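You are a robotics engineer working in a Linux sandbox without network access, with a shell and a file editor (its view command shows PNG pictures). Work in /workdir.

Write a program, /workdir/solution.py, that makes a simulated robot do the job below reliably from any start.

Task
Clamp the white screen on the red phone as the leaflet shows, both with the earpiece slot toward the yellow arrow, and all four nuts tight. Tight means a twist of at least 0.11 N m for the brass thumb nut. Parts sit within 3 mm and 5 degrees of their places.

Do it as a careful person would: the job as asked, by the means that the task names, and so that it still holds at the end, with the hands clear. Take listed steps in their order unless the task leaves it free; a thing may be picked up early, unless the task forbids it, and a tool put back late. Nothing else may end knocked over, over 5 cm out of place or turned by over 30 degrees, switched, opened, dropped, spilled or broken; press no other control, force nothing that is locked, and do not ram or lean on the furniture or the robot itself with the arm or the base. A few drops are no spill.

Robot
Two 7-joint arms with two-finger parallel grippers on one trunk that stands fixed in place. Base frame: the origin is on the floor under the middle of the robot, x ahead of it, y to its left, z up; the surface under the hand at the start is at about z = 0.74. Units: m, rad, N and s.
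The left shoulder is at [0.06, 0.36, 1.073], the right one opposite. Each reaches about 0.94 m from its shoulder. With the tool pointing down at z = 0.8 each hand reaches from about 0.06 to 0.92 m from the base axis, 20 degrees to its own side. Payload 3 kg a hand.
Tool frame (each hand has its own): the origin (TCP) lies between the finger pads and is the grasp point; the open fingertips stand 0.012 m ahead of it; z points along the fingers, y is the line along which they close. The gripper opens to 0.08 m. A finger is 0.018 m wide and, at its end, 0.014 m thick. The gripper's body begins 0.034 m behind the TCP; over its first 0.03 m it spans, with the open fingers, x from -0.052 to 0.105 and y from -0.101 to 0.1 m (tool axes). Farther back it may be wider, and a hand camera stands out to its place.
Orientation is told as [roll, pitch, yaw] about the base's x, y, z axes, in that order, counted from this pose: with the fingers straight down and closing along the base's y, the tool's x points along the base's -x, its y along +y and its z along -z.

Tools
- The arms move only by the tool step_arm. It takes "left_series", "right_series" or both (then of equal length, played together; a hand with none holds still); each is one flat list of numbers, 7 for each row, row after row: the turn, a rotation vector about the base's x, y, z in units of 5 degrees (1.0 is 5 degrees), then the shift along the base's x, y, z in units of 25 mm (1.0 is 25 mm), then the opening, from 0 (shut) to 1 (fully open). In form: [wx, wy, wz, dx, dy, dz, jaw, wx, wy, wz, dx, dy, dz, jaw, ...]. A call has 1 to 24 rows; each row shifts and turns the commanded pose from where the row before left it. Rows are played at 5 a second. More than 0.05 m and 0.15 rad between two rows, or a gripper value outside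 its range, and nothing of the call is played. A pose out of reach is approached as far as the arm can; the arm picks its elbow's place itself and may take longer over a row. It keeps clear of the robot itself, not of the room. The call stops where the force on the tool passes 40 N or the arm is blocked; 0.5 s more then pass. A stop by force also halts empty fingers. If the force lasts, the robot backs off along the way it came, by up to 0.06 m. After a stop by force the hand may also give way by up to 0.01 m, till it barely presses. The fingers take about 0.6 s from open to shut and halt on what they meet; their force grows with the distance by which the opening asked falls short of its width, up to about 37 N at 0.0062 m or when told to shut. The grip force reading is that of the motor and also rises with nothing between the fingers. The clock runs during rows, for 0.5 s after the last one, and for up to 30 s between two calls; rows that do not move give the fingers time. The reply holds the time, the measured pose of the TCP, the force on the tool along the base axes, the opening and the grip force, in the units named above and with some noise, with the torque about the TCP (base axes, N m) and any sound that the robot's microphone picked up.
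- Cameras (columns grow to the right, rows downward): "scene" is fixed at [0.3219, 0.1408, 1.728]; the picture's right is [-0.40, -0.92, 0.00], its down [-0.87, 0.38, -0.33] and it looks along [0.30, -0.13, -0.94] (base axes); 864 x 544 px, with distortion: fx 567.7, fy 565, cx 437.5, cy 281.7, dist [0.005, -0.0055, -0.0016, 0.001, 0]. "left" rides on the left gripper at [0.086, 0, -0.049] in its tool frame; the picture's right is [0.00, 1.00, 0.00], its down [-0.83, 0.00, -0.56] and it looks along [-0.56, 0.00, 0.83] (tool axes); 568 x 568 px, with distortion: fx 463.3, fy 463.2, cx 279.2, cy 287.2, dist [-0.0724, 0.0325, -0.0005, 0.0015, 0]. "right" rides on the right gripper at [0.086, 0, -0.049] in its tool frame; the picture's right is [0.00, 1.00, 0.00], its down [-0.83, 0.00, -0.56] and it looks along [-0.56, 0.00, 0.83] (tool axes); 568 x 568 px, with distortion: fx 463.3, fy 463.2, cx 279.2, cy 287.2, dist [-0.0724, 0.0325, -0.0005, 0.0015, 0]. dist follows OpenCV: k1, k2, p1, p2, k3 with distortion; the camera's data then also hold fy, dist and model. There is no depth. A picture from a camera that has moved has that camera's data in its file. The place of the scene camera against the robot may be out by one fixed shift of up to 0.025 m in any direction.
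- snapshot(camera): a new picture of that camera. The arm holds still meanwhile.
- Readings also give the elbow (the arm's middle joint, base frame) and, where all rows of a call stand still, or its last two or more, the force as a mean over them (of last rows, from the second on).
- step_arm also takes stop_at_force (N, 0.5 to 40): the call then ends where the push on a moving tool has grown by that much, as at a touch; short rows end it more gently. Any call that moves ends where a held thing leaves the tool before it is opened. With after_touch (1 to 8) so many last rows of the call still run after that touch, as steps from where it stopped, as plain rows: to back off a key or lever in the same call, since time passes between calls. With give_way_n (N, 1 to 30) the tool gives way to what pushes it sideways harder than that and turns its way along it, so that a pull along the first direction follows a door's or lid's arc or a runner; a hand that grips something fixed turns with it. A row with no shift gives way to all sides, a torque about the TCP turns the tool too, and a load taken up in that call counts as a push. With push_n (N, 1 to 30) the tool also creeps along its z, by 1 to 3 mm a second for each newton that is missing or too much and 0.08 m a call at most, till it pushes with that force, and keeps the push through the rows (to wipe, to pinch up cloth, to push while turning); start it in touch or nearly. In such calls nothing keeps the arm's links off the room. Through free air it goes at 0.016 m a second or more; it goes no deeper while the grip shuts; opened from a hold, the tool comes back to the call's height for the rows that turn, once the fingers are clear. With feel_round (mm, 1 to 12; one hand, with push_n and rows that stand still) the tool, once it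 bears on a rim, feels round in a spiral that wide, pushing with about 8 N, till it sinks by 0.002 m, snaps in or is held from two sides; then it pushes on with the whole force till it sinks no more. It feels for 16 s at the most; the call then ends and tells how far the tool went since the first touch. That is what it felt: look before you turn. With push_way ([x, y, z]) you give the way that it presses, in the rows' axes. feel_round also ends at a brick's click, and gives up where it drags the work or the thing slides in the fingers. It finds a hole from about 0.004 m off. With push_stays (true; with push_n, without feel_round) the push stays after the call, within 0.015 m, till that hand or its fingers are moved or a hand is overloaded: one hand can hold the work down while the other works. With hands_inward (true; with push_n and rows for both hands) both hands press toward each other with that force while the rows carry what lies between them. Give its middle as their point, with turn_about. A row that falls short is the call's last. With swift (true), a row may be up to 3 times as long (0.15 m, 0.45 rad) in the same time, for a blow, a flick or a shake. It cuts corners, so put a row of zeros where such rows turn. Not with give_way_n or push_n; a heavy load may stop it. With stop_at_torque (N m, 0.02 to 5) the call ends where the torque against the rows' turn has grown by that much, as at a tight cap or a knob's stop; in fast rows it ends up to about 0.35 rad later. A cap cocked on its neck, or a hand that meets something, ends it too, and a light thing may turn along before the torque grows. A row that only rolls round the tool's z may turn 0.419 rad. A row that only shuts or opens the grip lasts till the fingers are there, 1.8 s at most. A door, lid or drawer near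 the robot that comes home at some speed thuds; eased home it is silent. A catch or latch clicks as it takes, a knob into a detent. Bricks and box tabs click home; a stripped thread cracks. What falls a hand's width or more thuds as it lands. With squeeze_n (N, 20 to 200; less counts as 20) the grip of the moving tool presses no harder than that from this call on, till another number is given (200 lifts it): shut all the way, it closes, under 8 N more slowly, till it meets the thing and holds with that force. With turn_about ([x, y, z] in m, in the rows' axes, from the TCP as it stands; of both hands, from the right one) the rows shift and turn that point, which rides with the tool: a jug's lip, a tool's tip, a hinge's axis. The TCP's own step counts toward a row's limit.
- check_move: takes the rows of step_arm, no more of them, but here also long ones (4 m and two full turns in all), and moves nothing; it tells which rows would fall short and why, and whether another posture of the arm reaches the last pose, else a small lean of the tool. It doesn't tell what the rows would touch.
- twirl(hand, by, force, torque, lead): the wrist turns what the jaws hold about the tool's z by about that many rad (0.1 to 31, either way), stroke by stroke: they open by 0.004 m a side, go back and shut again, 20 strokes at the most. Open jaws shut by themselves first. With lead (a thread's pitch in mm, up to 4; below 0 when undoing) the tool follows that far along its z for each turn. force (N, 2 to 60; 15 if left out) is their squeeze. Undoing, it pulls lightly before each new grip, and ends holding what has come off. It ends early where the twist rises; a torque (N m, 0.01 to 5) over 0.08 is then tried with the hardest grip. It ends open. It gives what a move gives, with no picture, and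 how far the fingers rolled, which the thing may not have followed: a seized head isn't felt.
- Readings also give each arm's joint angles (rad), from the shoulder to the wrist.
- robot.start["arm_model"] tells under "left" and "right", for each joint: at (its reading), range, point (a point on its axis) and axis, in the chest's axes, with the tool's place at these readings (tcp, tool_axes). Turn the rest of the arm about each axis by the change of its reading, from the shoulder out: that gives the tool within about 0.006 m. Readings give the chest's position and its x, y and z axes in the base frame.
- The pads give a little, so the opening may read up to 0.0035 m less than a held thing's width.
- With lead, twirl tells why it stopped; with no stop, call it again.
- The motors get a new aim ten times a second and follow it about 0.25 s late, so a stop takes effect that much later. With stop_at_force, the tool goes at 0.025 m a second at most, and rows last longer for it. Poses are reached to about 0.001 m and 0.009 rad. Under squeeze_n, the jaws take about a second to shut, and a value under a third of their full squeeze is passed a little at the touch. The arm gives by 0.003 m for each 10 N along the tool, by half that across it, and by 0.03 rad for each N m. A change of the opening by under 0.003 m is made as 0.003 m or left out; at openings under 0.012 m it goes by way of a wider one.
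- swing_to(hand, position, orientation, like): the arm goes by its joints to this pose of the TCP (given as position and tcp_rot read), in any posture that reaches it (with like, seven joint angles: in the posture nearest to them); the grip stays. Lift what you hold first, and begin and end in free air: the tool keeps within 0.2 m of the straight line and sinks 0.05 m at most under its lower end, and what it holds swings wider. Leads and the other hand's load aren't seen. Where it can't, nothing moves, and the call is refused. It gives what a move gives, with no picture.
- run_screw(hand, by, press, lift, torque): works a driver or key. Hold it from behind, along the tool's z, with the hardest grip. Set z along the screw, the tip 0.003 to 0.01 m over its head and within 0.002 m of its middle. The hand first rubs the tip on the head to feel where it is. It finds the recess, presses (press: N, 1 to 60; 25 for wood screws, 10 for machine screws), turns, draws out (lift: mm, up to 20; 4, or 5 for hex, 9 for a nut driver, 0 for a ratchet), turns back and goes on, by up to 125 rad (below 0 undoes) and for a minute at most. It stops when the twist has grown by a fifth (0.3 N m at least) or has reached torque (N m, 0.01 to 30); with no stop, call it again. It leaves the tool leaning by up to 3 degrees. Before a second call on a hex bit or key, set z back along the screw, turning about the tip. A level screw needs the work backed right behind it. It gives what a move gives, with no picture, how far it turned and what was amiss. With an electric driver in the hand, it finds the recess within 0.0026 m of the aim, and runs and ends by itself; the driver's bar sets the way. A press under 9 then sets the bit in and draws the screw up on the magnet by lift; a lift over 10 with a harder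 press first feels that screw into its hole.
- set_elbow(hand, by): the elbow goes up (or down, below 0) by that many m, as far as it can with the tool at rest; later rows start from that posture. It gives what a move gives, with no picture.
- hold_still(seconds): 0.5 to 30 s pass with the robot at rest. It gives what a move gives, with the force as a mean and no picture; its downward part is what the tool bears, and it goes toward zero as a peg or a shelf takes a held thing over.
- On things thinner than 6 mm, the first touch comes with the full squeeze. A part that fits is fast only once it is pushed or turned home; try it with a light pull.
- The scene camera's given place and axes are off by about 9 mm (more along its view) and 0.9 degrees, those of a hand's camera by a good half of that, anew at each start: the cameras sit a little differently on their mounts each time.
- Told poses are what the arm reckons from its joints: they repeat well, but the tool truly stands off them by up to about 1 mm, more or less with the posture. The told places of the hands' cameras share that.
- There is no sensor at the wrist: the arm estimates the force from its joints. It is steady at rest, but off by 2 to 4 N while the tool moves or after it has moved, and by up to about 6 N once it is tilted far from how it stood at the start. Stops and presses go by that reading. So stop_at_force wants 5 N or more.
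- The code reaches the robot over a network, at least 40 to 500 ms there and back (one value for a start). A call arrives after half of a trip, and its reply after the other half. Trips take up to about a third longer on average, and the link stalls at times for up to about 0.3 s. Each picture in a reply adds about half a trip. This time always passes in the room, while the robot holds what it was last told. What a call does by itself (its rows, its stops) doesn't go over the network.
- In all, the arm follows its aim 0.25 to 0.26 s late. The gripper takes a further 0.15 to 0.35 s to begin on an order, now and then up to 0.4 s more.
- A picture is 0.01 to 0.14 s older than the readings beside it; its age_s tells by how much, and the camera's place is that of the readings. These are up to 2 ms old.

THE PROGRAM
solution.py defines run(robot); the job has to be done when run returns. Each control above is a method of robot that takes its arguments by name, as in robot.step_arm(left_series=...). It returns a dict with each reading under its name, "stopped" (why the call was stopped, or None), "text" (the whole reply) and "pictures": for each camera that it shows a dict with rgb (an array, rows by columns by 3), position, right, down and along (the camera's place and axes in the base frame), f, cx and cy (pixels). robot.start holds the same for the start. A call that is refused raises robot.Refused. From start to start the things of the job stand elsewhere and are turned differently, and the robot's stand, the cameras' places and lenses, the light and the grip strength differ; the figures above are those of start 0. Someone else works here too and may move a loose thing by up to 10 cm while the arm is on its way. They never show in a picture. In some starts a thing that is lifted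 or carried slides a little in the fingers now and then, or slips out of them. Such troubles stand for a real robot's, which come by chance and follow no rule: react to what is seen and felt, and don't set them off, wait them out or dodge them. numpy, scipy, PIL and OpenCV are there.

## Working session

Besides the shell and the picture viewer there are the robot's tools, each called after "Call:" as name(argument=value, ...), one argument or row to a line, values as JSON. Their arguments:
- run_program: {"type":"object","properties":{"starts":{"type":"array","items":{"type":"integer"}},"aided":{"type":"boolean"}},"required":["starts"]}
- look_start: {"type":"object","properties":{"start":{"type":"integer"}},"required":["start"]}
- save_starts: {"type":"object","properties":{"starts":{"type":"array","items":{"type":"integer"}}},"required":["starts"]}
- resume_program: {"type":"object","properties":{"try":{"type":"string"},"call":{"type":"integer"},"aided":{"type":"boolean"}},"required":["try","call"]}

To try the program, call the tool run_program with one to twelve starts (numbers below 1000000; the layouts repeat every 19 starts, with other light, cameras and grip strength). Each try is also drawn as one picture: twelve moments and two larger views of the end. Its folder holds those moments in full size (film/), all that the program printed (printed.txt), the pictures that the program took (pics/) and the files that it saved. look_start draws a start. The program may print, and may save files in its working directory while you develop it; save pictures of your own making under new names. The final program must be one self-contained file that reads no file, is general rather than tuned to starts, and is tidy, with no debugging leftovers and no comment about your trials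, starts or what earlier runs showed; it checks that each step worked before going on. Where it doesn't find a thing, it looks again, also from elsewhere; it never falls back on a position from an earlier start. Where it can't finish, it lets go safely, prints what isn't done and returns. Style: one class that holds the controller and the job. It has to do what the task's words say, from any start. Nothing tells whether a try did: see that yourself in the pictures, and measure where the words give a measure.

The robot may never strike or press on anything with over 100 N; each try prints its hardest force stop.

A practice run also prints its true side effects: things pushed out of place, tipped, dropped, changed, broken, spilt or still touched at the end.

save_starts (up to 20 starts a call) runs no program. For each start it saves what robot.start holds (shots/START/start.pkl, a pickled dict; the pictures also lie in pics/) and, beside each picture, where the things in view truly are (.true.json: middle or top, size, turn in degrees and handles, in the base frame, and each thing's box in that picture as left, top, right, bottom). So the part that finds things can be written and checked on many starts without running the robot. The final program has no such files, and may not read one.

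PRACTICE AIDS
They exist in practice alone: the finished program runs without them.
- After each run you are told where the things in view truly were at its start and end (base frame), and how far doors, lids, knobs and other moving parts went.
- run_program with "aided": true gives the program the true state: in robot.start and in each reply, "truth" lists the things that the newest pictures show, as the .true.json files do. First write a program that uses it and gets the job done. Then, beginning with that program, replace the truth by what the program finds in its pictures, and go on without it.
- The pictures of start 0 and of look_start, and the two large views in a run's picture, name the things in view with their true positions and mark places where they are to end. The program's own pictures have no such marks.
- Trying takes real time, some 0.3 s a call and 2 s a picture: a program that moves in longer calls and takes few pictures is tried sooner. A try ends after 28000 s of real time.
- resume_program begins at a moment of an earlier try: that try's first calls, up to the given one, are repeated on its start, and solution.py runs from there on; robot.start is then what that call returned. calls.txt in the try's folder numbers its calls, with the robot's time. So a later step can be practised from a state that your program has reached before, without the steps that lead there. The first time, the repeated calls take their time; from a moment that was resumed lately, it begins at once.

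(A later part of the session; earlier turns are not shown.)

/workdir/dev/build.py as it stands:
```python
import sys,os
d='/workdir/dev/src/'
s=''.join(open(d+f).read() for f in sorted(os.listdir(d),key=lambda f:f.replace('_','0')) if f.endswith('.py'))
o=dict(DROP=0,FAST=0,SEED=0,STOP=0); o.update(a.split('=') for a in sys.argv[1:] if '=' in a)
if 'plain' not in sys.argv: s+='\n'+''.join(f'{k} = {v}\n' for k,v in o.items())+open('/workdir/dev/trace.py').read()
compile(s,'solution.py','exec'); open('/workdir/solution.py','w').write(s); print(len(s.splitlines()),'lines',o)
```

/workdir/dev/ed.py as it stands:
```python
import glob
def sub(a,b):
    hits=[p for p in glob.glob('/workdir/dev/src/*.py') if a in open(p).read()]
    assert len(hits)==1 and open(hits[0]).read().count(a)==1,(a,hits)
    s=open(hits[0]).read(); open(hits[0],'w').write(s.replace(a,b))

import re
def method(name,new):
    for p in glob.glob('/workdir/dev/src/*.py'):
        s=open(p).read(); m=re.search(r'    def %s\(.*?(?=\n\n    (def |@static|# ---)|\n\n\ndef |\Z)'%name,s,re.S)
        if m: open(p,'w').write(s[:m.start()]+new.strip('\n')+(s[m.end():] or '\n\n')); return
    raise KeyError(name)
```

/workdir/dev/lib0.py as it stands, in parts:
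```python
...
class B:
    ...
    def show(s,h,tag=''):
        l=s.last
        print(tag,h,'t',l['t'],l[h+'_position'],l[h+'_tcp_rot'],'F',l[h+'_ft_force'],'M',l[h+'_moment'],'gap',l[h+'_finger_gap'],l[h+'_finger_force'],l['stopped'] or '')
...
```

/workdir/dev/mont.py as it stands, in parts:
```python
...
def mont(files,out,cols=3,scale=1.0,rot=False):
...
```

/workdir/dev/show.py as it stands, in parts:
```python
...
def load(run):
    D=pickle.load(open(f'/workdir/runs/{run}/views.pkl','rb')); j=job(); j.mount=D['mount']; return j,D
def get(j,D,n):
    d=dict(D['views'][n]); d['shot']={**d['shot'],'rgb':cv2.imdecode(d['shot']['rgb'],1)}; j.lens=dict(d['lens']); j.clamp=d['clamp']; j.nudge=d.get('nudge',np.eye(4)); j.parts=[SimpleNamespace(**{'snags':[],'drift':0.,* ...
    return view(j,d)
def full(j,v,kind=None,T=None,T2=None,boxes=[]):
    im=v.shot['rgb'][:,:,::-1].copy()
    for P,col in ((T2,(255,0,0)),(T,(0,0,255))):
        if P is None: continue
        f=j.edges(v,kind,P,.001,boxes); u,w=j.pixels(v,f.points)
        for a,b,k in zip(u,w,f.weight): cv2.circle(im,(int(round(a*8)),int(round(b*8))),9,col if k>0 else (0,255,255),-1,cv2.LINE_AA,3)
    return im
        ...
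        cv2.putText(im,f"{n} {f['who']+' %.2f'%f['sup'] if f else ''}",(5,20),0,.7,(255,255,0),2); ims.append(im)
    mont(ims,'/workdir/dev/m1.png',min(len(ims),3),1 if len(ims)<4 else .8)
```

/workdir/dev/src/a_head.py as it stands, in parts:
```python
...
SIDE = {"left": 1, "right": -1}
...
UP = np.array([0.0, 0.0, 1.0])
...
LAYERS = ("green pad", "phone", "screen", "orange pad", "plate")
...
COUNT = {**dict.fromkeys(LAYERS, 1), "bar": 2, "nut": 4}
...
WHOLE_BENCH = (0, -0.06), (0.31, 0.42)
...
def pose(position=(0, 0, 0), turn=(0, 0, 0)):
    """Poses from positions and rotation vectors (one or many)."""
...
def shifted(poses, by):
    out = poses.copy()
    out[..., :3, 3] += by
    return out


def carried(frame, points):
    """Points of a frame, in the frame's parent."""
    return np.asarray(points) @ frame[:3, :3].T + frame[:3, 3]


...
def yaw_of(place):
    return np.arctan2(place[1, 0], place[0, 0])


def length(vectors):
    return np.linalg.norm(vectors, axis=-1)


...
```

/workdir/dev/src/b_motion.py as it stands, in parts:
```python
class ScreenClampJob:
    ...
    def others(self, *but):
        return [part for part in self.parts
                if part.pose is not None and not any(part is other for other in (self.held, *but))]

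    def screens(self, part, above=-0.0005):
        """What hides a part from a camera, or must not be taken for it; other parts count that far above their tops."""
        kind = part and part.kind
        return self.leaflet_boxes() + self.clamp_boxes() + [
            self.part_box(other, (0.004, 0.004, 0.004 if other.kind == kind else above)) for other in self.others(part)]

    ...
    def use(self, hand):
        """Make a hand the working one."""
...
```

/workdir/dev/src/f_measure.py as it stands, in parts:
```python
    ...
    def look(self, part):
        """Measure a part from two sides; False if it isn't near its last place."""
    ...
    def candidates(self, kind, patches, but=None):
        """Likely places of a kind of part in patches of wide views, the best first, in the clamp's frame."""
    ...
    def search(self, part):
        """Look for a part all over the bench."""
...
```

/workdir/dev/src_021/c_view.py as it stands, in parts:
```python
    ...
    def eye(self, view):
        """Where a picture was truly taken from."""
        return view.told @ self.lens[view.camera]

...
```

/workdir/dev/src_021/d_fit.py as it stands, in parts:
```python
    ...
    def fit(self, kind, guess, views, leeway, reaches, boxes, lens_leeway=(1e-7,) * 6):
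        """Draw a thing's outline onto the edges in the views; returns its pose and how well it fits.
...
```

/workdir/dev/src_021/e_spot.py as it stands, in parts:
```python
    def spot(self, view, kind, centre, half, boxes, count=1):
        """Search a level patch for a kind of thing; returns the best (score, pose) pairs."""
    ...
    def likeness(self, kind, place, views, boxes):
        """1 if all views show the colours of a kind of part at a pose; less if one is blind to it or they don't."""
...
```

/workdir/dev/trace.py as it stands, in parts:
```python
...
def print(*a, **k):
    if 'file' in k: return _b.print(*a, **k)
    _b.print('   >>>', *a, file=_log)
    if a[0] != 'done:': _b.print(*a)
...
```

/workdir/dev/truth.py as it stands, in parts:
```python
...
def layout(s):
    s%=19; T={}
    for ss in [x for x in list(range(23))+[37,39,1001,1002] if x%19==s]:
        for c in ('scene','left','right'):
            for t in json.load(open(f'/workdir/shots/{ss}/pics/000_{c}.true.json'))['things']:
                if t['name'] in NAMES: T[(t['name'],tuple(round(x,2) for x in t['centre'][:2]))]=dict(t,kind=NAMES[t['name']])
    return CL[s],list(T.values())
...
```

```bash
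cd /workdir && cat > dev/t20.py <<'E'
# stock-taking from the hand sweep against the truth: python3 dev/t20.py RUN...
exec(open('/workdir/dev/show.py').read().split("if __name__")[0])
import re,glob
def sweep_of(run):
    j,D=load(run); n=next(i for i,d in enumerate(D['views']) if d['parts']); get(j,D,n); lens,clamp=dict(j.lens),j.clamp
    P=[]
    for i in range(n-6,n):
        v=get(j,D,i); v.n=i; e=j.eye(v); t=e[:3,3]+e[:3,2]*(clamp[2,3]-e[2,3])/e[2,2]; c=carried(np.linalg.inv(clamp),t)[:2]
        P.append((v,(round(c[0]*4)/4,min((.03,-.2),key=lambda y:abs(y-c[1]))),(.2,.18)))
    j.parts=[]; j.rests={}; j.lens=lens; j.clamp=clamp
    return j,D,P
def check(run):
    j,D,P=sweep_of(run); s=int(re.search(r'start(\d+)',run)[1]); T=truth.layout(s)[1]; out=run
    for kind in ("green pad", "orange pad", "phone", "screen", "plate", "bar", "nut"):
        pl=j.candidates(kind,P); tr=np.array([t['centre'][:2] for t in T if t['kind']==kind])
        e=[int(1000*length(tr-(j.clamp@p)[:2,3]).min()) for p in pl]; out+=f' | {kind[:3]} {e[:COUNT[kind]]}'+(f'+{e[COUNT[kind]:]}' if max(e[:COUNT[kind]],default=99)>12 else '')
        for p in pl[:COUNT[kind]]: j.parts.append(SimpleNamespace(kind=kind,pose=p,seat=None))
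    print(out,flush=True)
if __name__=='__main__':
    for r in sys.argv[1:]: check(r)
E
R=$(ls runs | grep ^024); (python3 dev/t20.py $(echo "$R" | head -6) & python3 dev/t20.py $(echo "$R" | tail -6); wait); grep "locate -> bar\|search" runs/024_start222/trace.txt runs/024_start211/trace.txt | cut -c1-190
```

```text
024_start214 | gre [4] | ora [0] | pho [0] | scr [0] | pla [1] | bar [0, 0] | nut [0, 0, 1, 5]
024_start1 | gre [6] | ora [2] | pho [2] | scr [1] | pla [1] | bar [1, 0] | nut [0, 1, 0, 5]
024_start222 | gre [1] | ora [1] | pho [1] | scr [1] | pla [2] | bar [2] | nut [1, 1, 5, 2]
024_start104 | gre [0] | ora [0] | pho [0] | scr [1] | pla [0] | bar [0, 6] | nut [0, 1, 1, 1]
024_start227 | gre [1] | ora [1] | pho [0] | scr [0] | pla [2] | bar [1, 1] | nut [1, 1, 0, 4]
024_start201 | gre [1] | ora [4] | pho [4] | scr [0] | pla [0] | bar [2, 5] | nut [0, 0, 0, 4]
024_start232 | gre [0] | ora [2] | pho [0] | scr [0] | pla [1] | bar [1, 1] | nut [1, 4, 3, 10]
024_start206 | gre [0] | ora [1] | pho [1] | scr [1] | pla [0] | bar [5, 5] | nut [0, 0, 0, 0]
024_start237 | gre [0] | ora [1] | pho [1] | scr [0] | pla [0] | bar [2, 1] | nut [0, 0, 0, 0]
024_start208 | gre [2] | ora [1] | pho [0] | scr [0] | pla [3] | bar [2, 1] | nut [0, 1, 0, 3]
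024_start239 | gre [0] | ora [1] | pho [3] | scr [0] | pla [0] | bar [1, 6] | nut [0, 0, 1, 5]
024_start211 | gre [4] | ora [0] | pho [0] | scr [1] | pla [1] | bar [0] | nut [2, 2, 2, 4]
runs/024_start222/trace.txt:  172.4    search bar
runs/024_start222/trace.txt:  184.0      locate -> bar [159.6, 50.9, 10.3] yaw-176.7 z[0.04, -0.02, 1.0] sup 0.47 pics [30, 31] TRUE [166, 54, 4] yaw-177.0 tilt0
runs/024_start222/trace.txt:  219.6      locate -> bar [161.6, 49.1, 14.8] yaw-178.5 z[-0.02, 0.98, -0.2] sup 0.38 pics [31, 32] TRUE [166, 54, 4] yaw-177.0 tilt0
runs/024_start222/trace.txt:  255.2      locate -> bar [161.2, 48.5, 15.8] yaw-178.3 z[0.02, -0.97, 0.23] sup 0.34 pics [32, 33] TRUE [166, 54, 4] yaw-177.0 tilt0
runs/024_start222/trace.txt:  292.7      locate -> bar [165.0, 55.2, 17.5] yaw179.9 z[0.19, 0.3, 0.93] sup 0.29 pics [33, 34] TRUE [166, 54, 4] yaw-177.0 tilt0
runs/024_start222/trace.txt:  369.6    search RAISED LookupError('the bar is not to be found') left tool [264.8, -261.8, 207.2] yaw-74.8 z[0.02, -0.1, -1.0] gap 0.0799 F[1.6, 0.8, 1.3] 
runs/024_start222/trace.txt:    self.search(part)
runs/024_start222/trace.txt:  File "solution.py", line 936, in search
runs/024_start211/trace.txt:  156.4    search bar
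runs/024_start211/trace.txt:  167.5      locate -> bar [33.5, -51.6, 3.0] yaw-179.9 z[-0.0, 1.0, 0.0] sup 0.26 pics [30, 31] TRUE [272, -183, 2] yaw12.0 tilt13
runs/024_start211/trace.txt:  200.6      locate -> bar [25.4, 59.2, 29.3] yaw179.4 z[0.0, 1.0, 0.06] sup 0.23 pics [31, 32] TRUE [324, 12, 4] yaw-90.0 tilt0
runs/024_start211/trace.txt:  258.2      locate -> bar [272.8, -181.7, 2.7] yaw-168.8 z[0.02, -0.23, 0.97] sup 0.70 pics [39, 40] TRUE [272, -183, 2] yaw12.0 tilt13
```

```bash
cd /workdir && cat > /tmp/d6.py <<'E'
exec(open('/workdir/dev/t20.py').read().split("if __name__=='__main__':\n    for r")[0])
ims=[]
for run,tr in (('024_start222',(.284,-.18)),('024_start211',(.272,-.183))):
    j,D,P=sweep_of(run)
    for v,c,h in P:
        if c[0]>.1:
            im=full(j,v); cv2.putText(im,f'{v.n} {c}',(5,20),0,.7,(255,255,0),2); ims.append(im)
            for score,place in j.spot(v,'bar',carried(j.clamp,(*c,.006)),h,j.screens(None,.004),5):
                pl,sup=j.fit('bar',shifted(place,-.002*UP),[v],(1e-4,1e-4,.1,.01,.01,.002),(.005,.004,.003,.002),j.screens(None,.004))
                print(run,v.n,np.round(carried(np.linalg.inv(j.clamp),pl[:3,3])*1000),round(score,2),round(sup,2),j.likeness('bar',pl,[v],[]))
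mont(ims,'/workdir/dev/m1.png',2,1)
E
python3 /tmp/d6.py
```

```text
024_start222 14 [431. -69.   4.] 0.81 0.11 1.0
024_start222 14 [166.  52.   4.] 0.63 0.44 1.0
024_start222 14 [401. -71.   4.] 0.59 0.19 0.5
024_start222 14 [158. 145.   4.] 0.57 0.15 0.5
024_start222 14 [ 194. -145.    4.] 0.48 0.14 1.0
024_start222 15 [ 284. -179.    3.] 0.79 0.28 1.0
024_start222 15 [432. -73.   4.] 0.76 0.15 1.0
024_start222 15 [ 215. -141.    4.] 0.6 0.28 1.0
024_start222 15 [401. -77.   4.] 0.51 0.17 0.5
024_start222 15 [196. -38.   4.] 0.51 0.27 1.0
024_start211 14 [432. -67.   4.] 0.8 0.18 1.0
024_start211 14 [324.  16.   3.] 0.7 0.62 1.0
024_start211 14 [400. -67.   4.] 0.65 0.19 0.5
024_start211 14 [158. 144.   4.] 0.55 0.1 0.5
024_start211 14 [ 203. -146.    4.] 0.29 0.11 1.0
024_start211 15 [429. -73.   4.] 0.73 0.13 1.0
024_start211 15 [324.   1.   4.] 0.69 0.37 1.0
024_start211 15 [ 214. -141.    5.] 0.67 0.33 1.0
024_start211 15 [199. -42.   3.] 0.58 0.38 1.0
024_start211 15 [ 275. -184.    4.] 0.49 0.28 1.0
```

View /workdir/dev/m1.png

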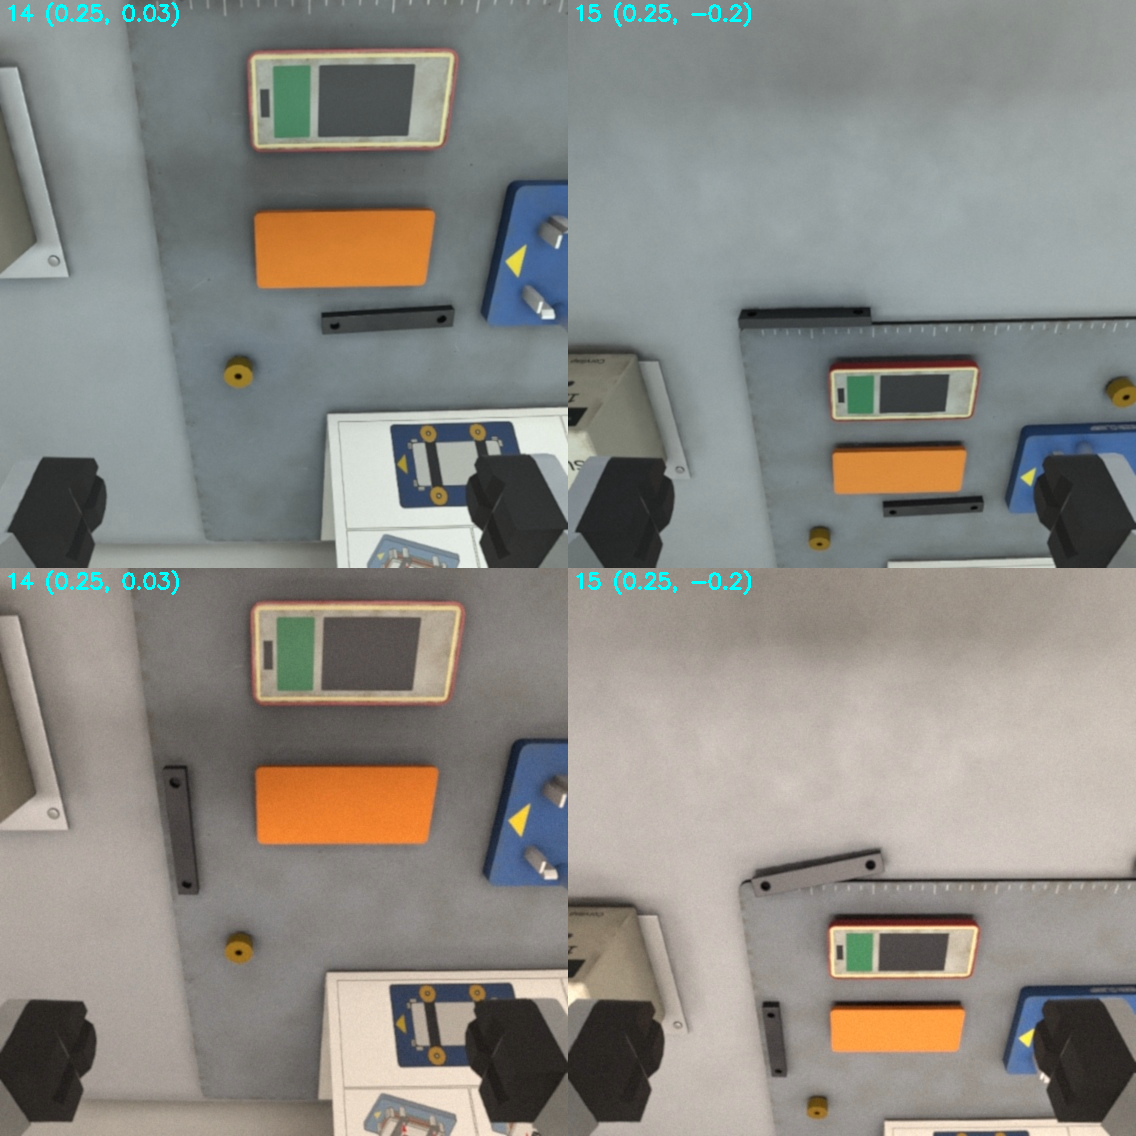

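```bash
cd /workdir && cat > /tmp/d7.py <<'E'
exec(open('/workdir/dev/t20.py').read().split("if __name__=='__main__':\n    for r")[0])
def go(run):
    if run.startswith('024'): j,D,P=sweep_of(run)
    else:
        j,D=load(run); v=get(j,D,0); n=next(i for i,d in enumerate(D['views']) if d['parts']); get(j,D,n); P=[(v,*WHOLE_BENCH)]; j.parts=[]; j.rests={}
    T=truth.layout(int(re.search(r'start(\d+)',run)[1]))[1]
    for kind in ("green pad", "orange pad", "phone", "screen", "plate"):
        j.parts.append(SimpleNamespace(kind=kind,pose=j.candidates(kind,P)[0],seat=None))
    tr=np.array([t['centre'][:2] for t in T if t['kind']=='bar']); B=j.screens(None,.004); R=[]
    for v,c,h in P:
        for score,place in j.spot(v,'bar',carried(j.clamp,(*c,.006)),h,B,5):
            if score<.3: continue
            f=[j.fit('bar',shifted(place,-.002*UP)@pose(turn=t),[v],(1e-4,1e-4,.1,.01,.01,.002) if not any(t) else (.1,.01,.1,.004,.004,.004),(.005,.004,.003,.002),B) for t in ((0,0,0),(np.pi/2,0,0),(.3,0,0),(-.3,0,0))]
            b=max(f,key=lambda x:x[1]); d=length(tr-b[0][:2,3])
            R.append((np.argmin(d) if d.min()<.02 else -1,score*f[0][1]*j.likeness('bar',f[0][0],[v],B)**2,score*b[1]*j.likeness('bar',b[0],[v],B)**2,f[0][1],b[1]))
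    R=np.array(R); print(run,*[np.round(R[R[:,0]==k,1:].max(0,initial=0),2) for k in (0,1,-1)],flush=True)
for r in sys.argv[1:]: go(r)
E
R=$(ls runs | grep "^024\|^021\|^019" | grep -v 021_start104); (python3 /tmp/d7.py $(echo "$R" | sed -n '1~2p') > /tmp/o1 & python3 /tmp/d7.py $(echo "$R" | sed -n '2~2p') > /tmp/o2; wait); sort /tmp/o1 /tmp/o2
```

```text
019_start1 [0.54 0.54 0.71 0.71] [0.5  0.5  0.7  0.71] [0.11 0.15 0.18 0.25]
019_start13 [0.44 0.48 0.65 0.7 ] [0.34 0.43 0.48 0.6 ] [0.14 0.14 0.23 0.23]
019_start14 [0.53 0.53 0.68 0.68] [0.26 0.32 0.43 0.54] [0.1  0.12 0.24 0.38]
019_start16 [0.41 0.43 0.56 0.59] [0.45 0.47 0.65 0.69] [0.13 0.14 0.21 0.22]
019_start18 [0.5  0.52 0.64 0.68] [0.46 0.51 0.61 0.68] [0.12 0.14 0.21 0.25]
019_start2 [0.4  0.43 0.55 0.58] [0.44 0.46 0.57 0.6 ] [0.11 0.14 0.18 0.23]
019_start27 [0.47 0.51 0.61 0.66] [0.46 0.46 0.61 0.61] [0.08 0.17 0.31 0.31]
019_start3 [0.42 0.45 0.58 0.63] [0.51 0.55 0.64 0.69] [0.16 0.21 0.24 0.32]
019_start4 [0.43 0.46 0.62 0.66] [0.55 0.55 0.69 0.69] [0.03 0.04 0.27 0.44]
019_start5 [0.47 0.49 0.66 0.68] [0.49 0.5  0.59 0.62] [0.13 0.14 0.21 0.24]
019_start7 [0.34 0.45 0.47 0.62] [0.52 0.53 0.69 0.71] [0.13 0.13 0.22 0.24]
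019_start8 [0.48 0.53 0.61 0.66] [0.49 0.51 0.65 0.67] [0.1  0.11 0.21 0.22]
021_start101 [0.5  0.5  0.61 0.61] [0.45 0.45 0.58 0.58] [0.1  0.12 0.21 0.23]
021_start105 [0.39 0.4  0.53 0.54] [0.54 0.54 0.65 0.65] [0.13 0.15 0.26 0.33]
021_start106 [0.5  0.52 0.69 0.71] [0.59 0.59 0.7  0.7 ] [0.11 0.13 0.19 0.24]
021_start107 [0.41 0.41 0.56 0.56] [0.49 0.49 0.58 0.58] [0.12 0.14 0.21 0.25]
021_start110 [0.49 0.51 0.63 0.66] [0.5  0.5  0.64 0.64] [0.12 0.14 0.21 0.22]
021_start112 [0.51 0.52 0.7  0.72] [0.53 0.54 0.72 0.72] [0.12 0.13 0.21 0.23]
021_start13 [0.45 0.48 0.67 0.7 ] [0.35 0.47 0.48 0.65] [0.12 0.14 0.21 0.24]
021_start2 [0.4  0.43 0.55 0.58] [0.43 0.46 0.57 0.6 ] [0.12 0.14 0.2  0.22]
021_start4 [0.43 0.46 0.62 0.66] [0.55 0.55 0.7  0.7 ] [0.03 0.04 0.27 0.44]
021_start51 [0.45 0.46 0.67 0.68] [0.34 0.47 0.45 0.61] [0.11 0.11 0.2  0.23]
021_start7 [0.34 0.46 0.47 0.64] [0.51 0.53 0.69 0.71] [0.12 0.12 0.21 0.24]
024_start1 [0.42 0.42 0.59 0.59] [0.39 0.39 0.59 0.59] [0.1  0.33 0.33 0.61]
024_start104 [0.27 0.36 0.4  0.52] [0.53 0.53 0.7  0.7 ] [0.14 0.29 0.37 0.47]
024_start201 [0.31 0.31 0.46 0.46] [0.51 0.51 0.72 0.72] [0.15 0.31 0.26 0.51]
024_start206 [0.26 0.34 0.38 0.5 ] [0.3  0.38 0.49 0.55] [0.13 0.2  0.3  0.52]
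024_start208 [0.44 0.44 0.58 0.58] [0.45 0.45 0.65 0.65] [0.13 0.38 0.29 0.56]
024_start211 [0.43 0.43 0.62 0.62] [0.14 0.16 0.28 0.33] [0.14 0.28 0.27 0.51]
024_start214 [0.45 0.45 0.68 0.68] [0.48 0.48 0.61 0.61] [0.13 0.26 0.25 0.49]
024_start222 [0.42 0.42 0.65 0.65] [0.22 0.48 0.28 0.61] [0.11 0.34 0.26 0.54]
024_start227 [0.42 0.42 0.58 0.58] [0.45 0.45 0.64 0.65] [0.11 0.36 0.3  0.53]
024_start232 [0.43 0.43 0.67 0.67] [0.47 0.47 0.66 0.66] [0.11 0.18 0.24 0.52]
024_start237 [0.4  0.4  0.61 0.61] [0.48 0.48 0.63 0.63] [0.15 0.23 0.28 0.56]
024_start239 [0.31 0.31 0.45 0.45] [0.49 0.49 0.68 0.68] [0.1  0.28 0.24 0.47]
```

```bash
cd /workdir && cat > /tmp/e1.py <<'E'
import sys; sys.path.insert(0,'/workdir/dev')
from ed import sub, method
sub('COUNT[kind] + (3 if len(patches) == 1 else 1)','COUNT[kind] + 3')
sub('if score > 0.3 and support > (0.35 if kind == "bar" else 0.2):','if score > 0.3 and support > 0.2:')
method('take_stock','''
    def take_stock(self, patches):
        """Note where the parts lie. From afar a glare or a shadow can pass for a layer or a bar, so these get a close look."""
        for kind in ("green pad", "orange pad", "phone", "screen", "plate", "bar", "nut"):
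            for place in (self.candidates(kind, patches) + [None] * COUNT[kind])[:COUNT[kind]]:
                self.parts.append(SimpleNamespace(kind=kind, pose=place, hold=None, measured=False, seat=None,
                                                  snags=[], drift=0.0))
        doubtful = [part for part in self.others() if part.kind != "nut"]
        for part in sorted(doubtful, key=lambda part: SIDE[self.hand] * part.pose[0, 3]):
            self.note_rest(part)
            self.use("left" if (self.clamp @ part.pose)[1, 3] > 0 else "right")
            if not self.look(part):
                part.pose = None
                self.rests.pop(part.kind, None)
        for part in self.parts:
            if part.pose is None:
                self.search(part)
            self.note_rest(part)
''')
method('note_rest','''
    def note_rest(self, part):
        """Each layer starts out on two ribs, which stay behind."""
        if part.kind in LAYERS:
            self.rests[part.kind] = pose((*part.pose[:2, 3], 0), yaw_of(part.pose) * UP)
''')
E
python3 /tmp/e1.py; R=$(ls runs | grep ^024); (python3 dev/t20.py $(echo "$R" | head -6) & python3 dev/t20.py $(echo "$R" | tail -6); wait); grep -h "locate" runs/024*/trace.txt | awk '{for(i=1;i<=NF;i++) if($i=="sup") print $(i+1)}' | sort -n | head -12 | tr '\n' ' '; python3 dev/build.py
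```

```text
024_start1 | gre [6] | ora [2] | pho [2] | scr [1] | pla [1] | bar [1, 0] | nut [0, 1, 0, 5]
024_start214 | gre [4] | ora [0] | pho [0] | scr [0] | pla [1] | bar [0, 0] | nut [0, 0, 1, 5]
024_start104 | gre [0] | ora [0] | pho [0] | scr [1] | pla [0] | bar [0, 6] | nut [0, 1, 1, 1]
024_start222 | gre [1] | ora [1] | pho [1] | scr [1] | pla [2] | bar [2, 2] | nut [1, 1, 5, 2]
024_start201 | gre [1] | ora [4] | pho [4] | scr [0] | pla [0] | bar [2, 5] | nut [0, 0, 0, 4]
024_start227 | gre [1] | ora [1] | pho [0] | scr [0] | pla [2] | bar [1, 1] | nut [1, 1, 0, 4]
024_start206 | gre [0] | ora [1] | pho [1] | scr [1] | pla [0] | bar [1, 5] | nut [0, 0, 0, 0]
024_start232 | gre [0] | ora [2] | pho [0] | scr [0] | pla [1] | bar [1, 1] | nut [1, 4, 3, 10]
024_start208 | gre [2] | ora [1] | pho [0] | scr [0] | pla [3] | bar [2, 1] | nut [0, 1, 0, 3]
024_start237 | gre [0] | ora [1] | pho [1] | scr [0] | pla [0] | bar [2, 1] | nut [0, 0, 0, 0]
024_start211 | gre [4] | ora [0] | pho [0] | scr [1] | pla [1] | bar [0, 5] | nut [2, 2, 2, 4]
024_start239 | gre [0] | ora [1] | pho [3] | scr [0] | pla [0] | bar [1, 6] | nut [0, 0, 1, 5]
0.23 0.26 0.29 0.34 0.38 0.47 0.55 0.56 0.56 0.57 0.58 0.60 1925 lines {'DROP': 0, 'FAST': 0, 'SEED': 0, 'STOP': 0}
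```

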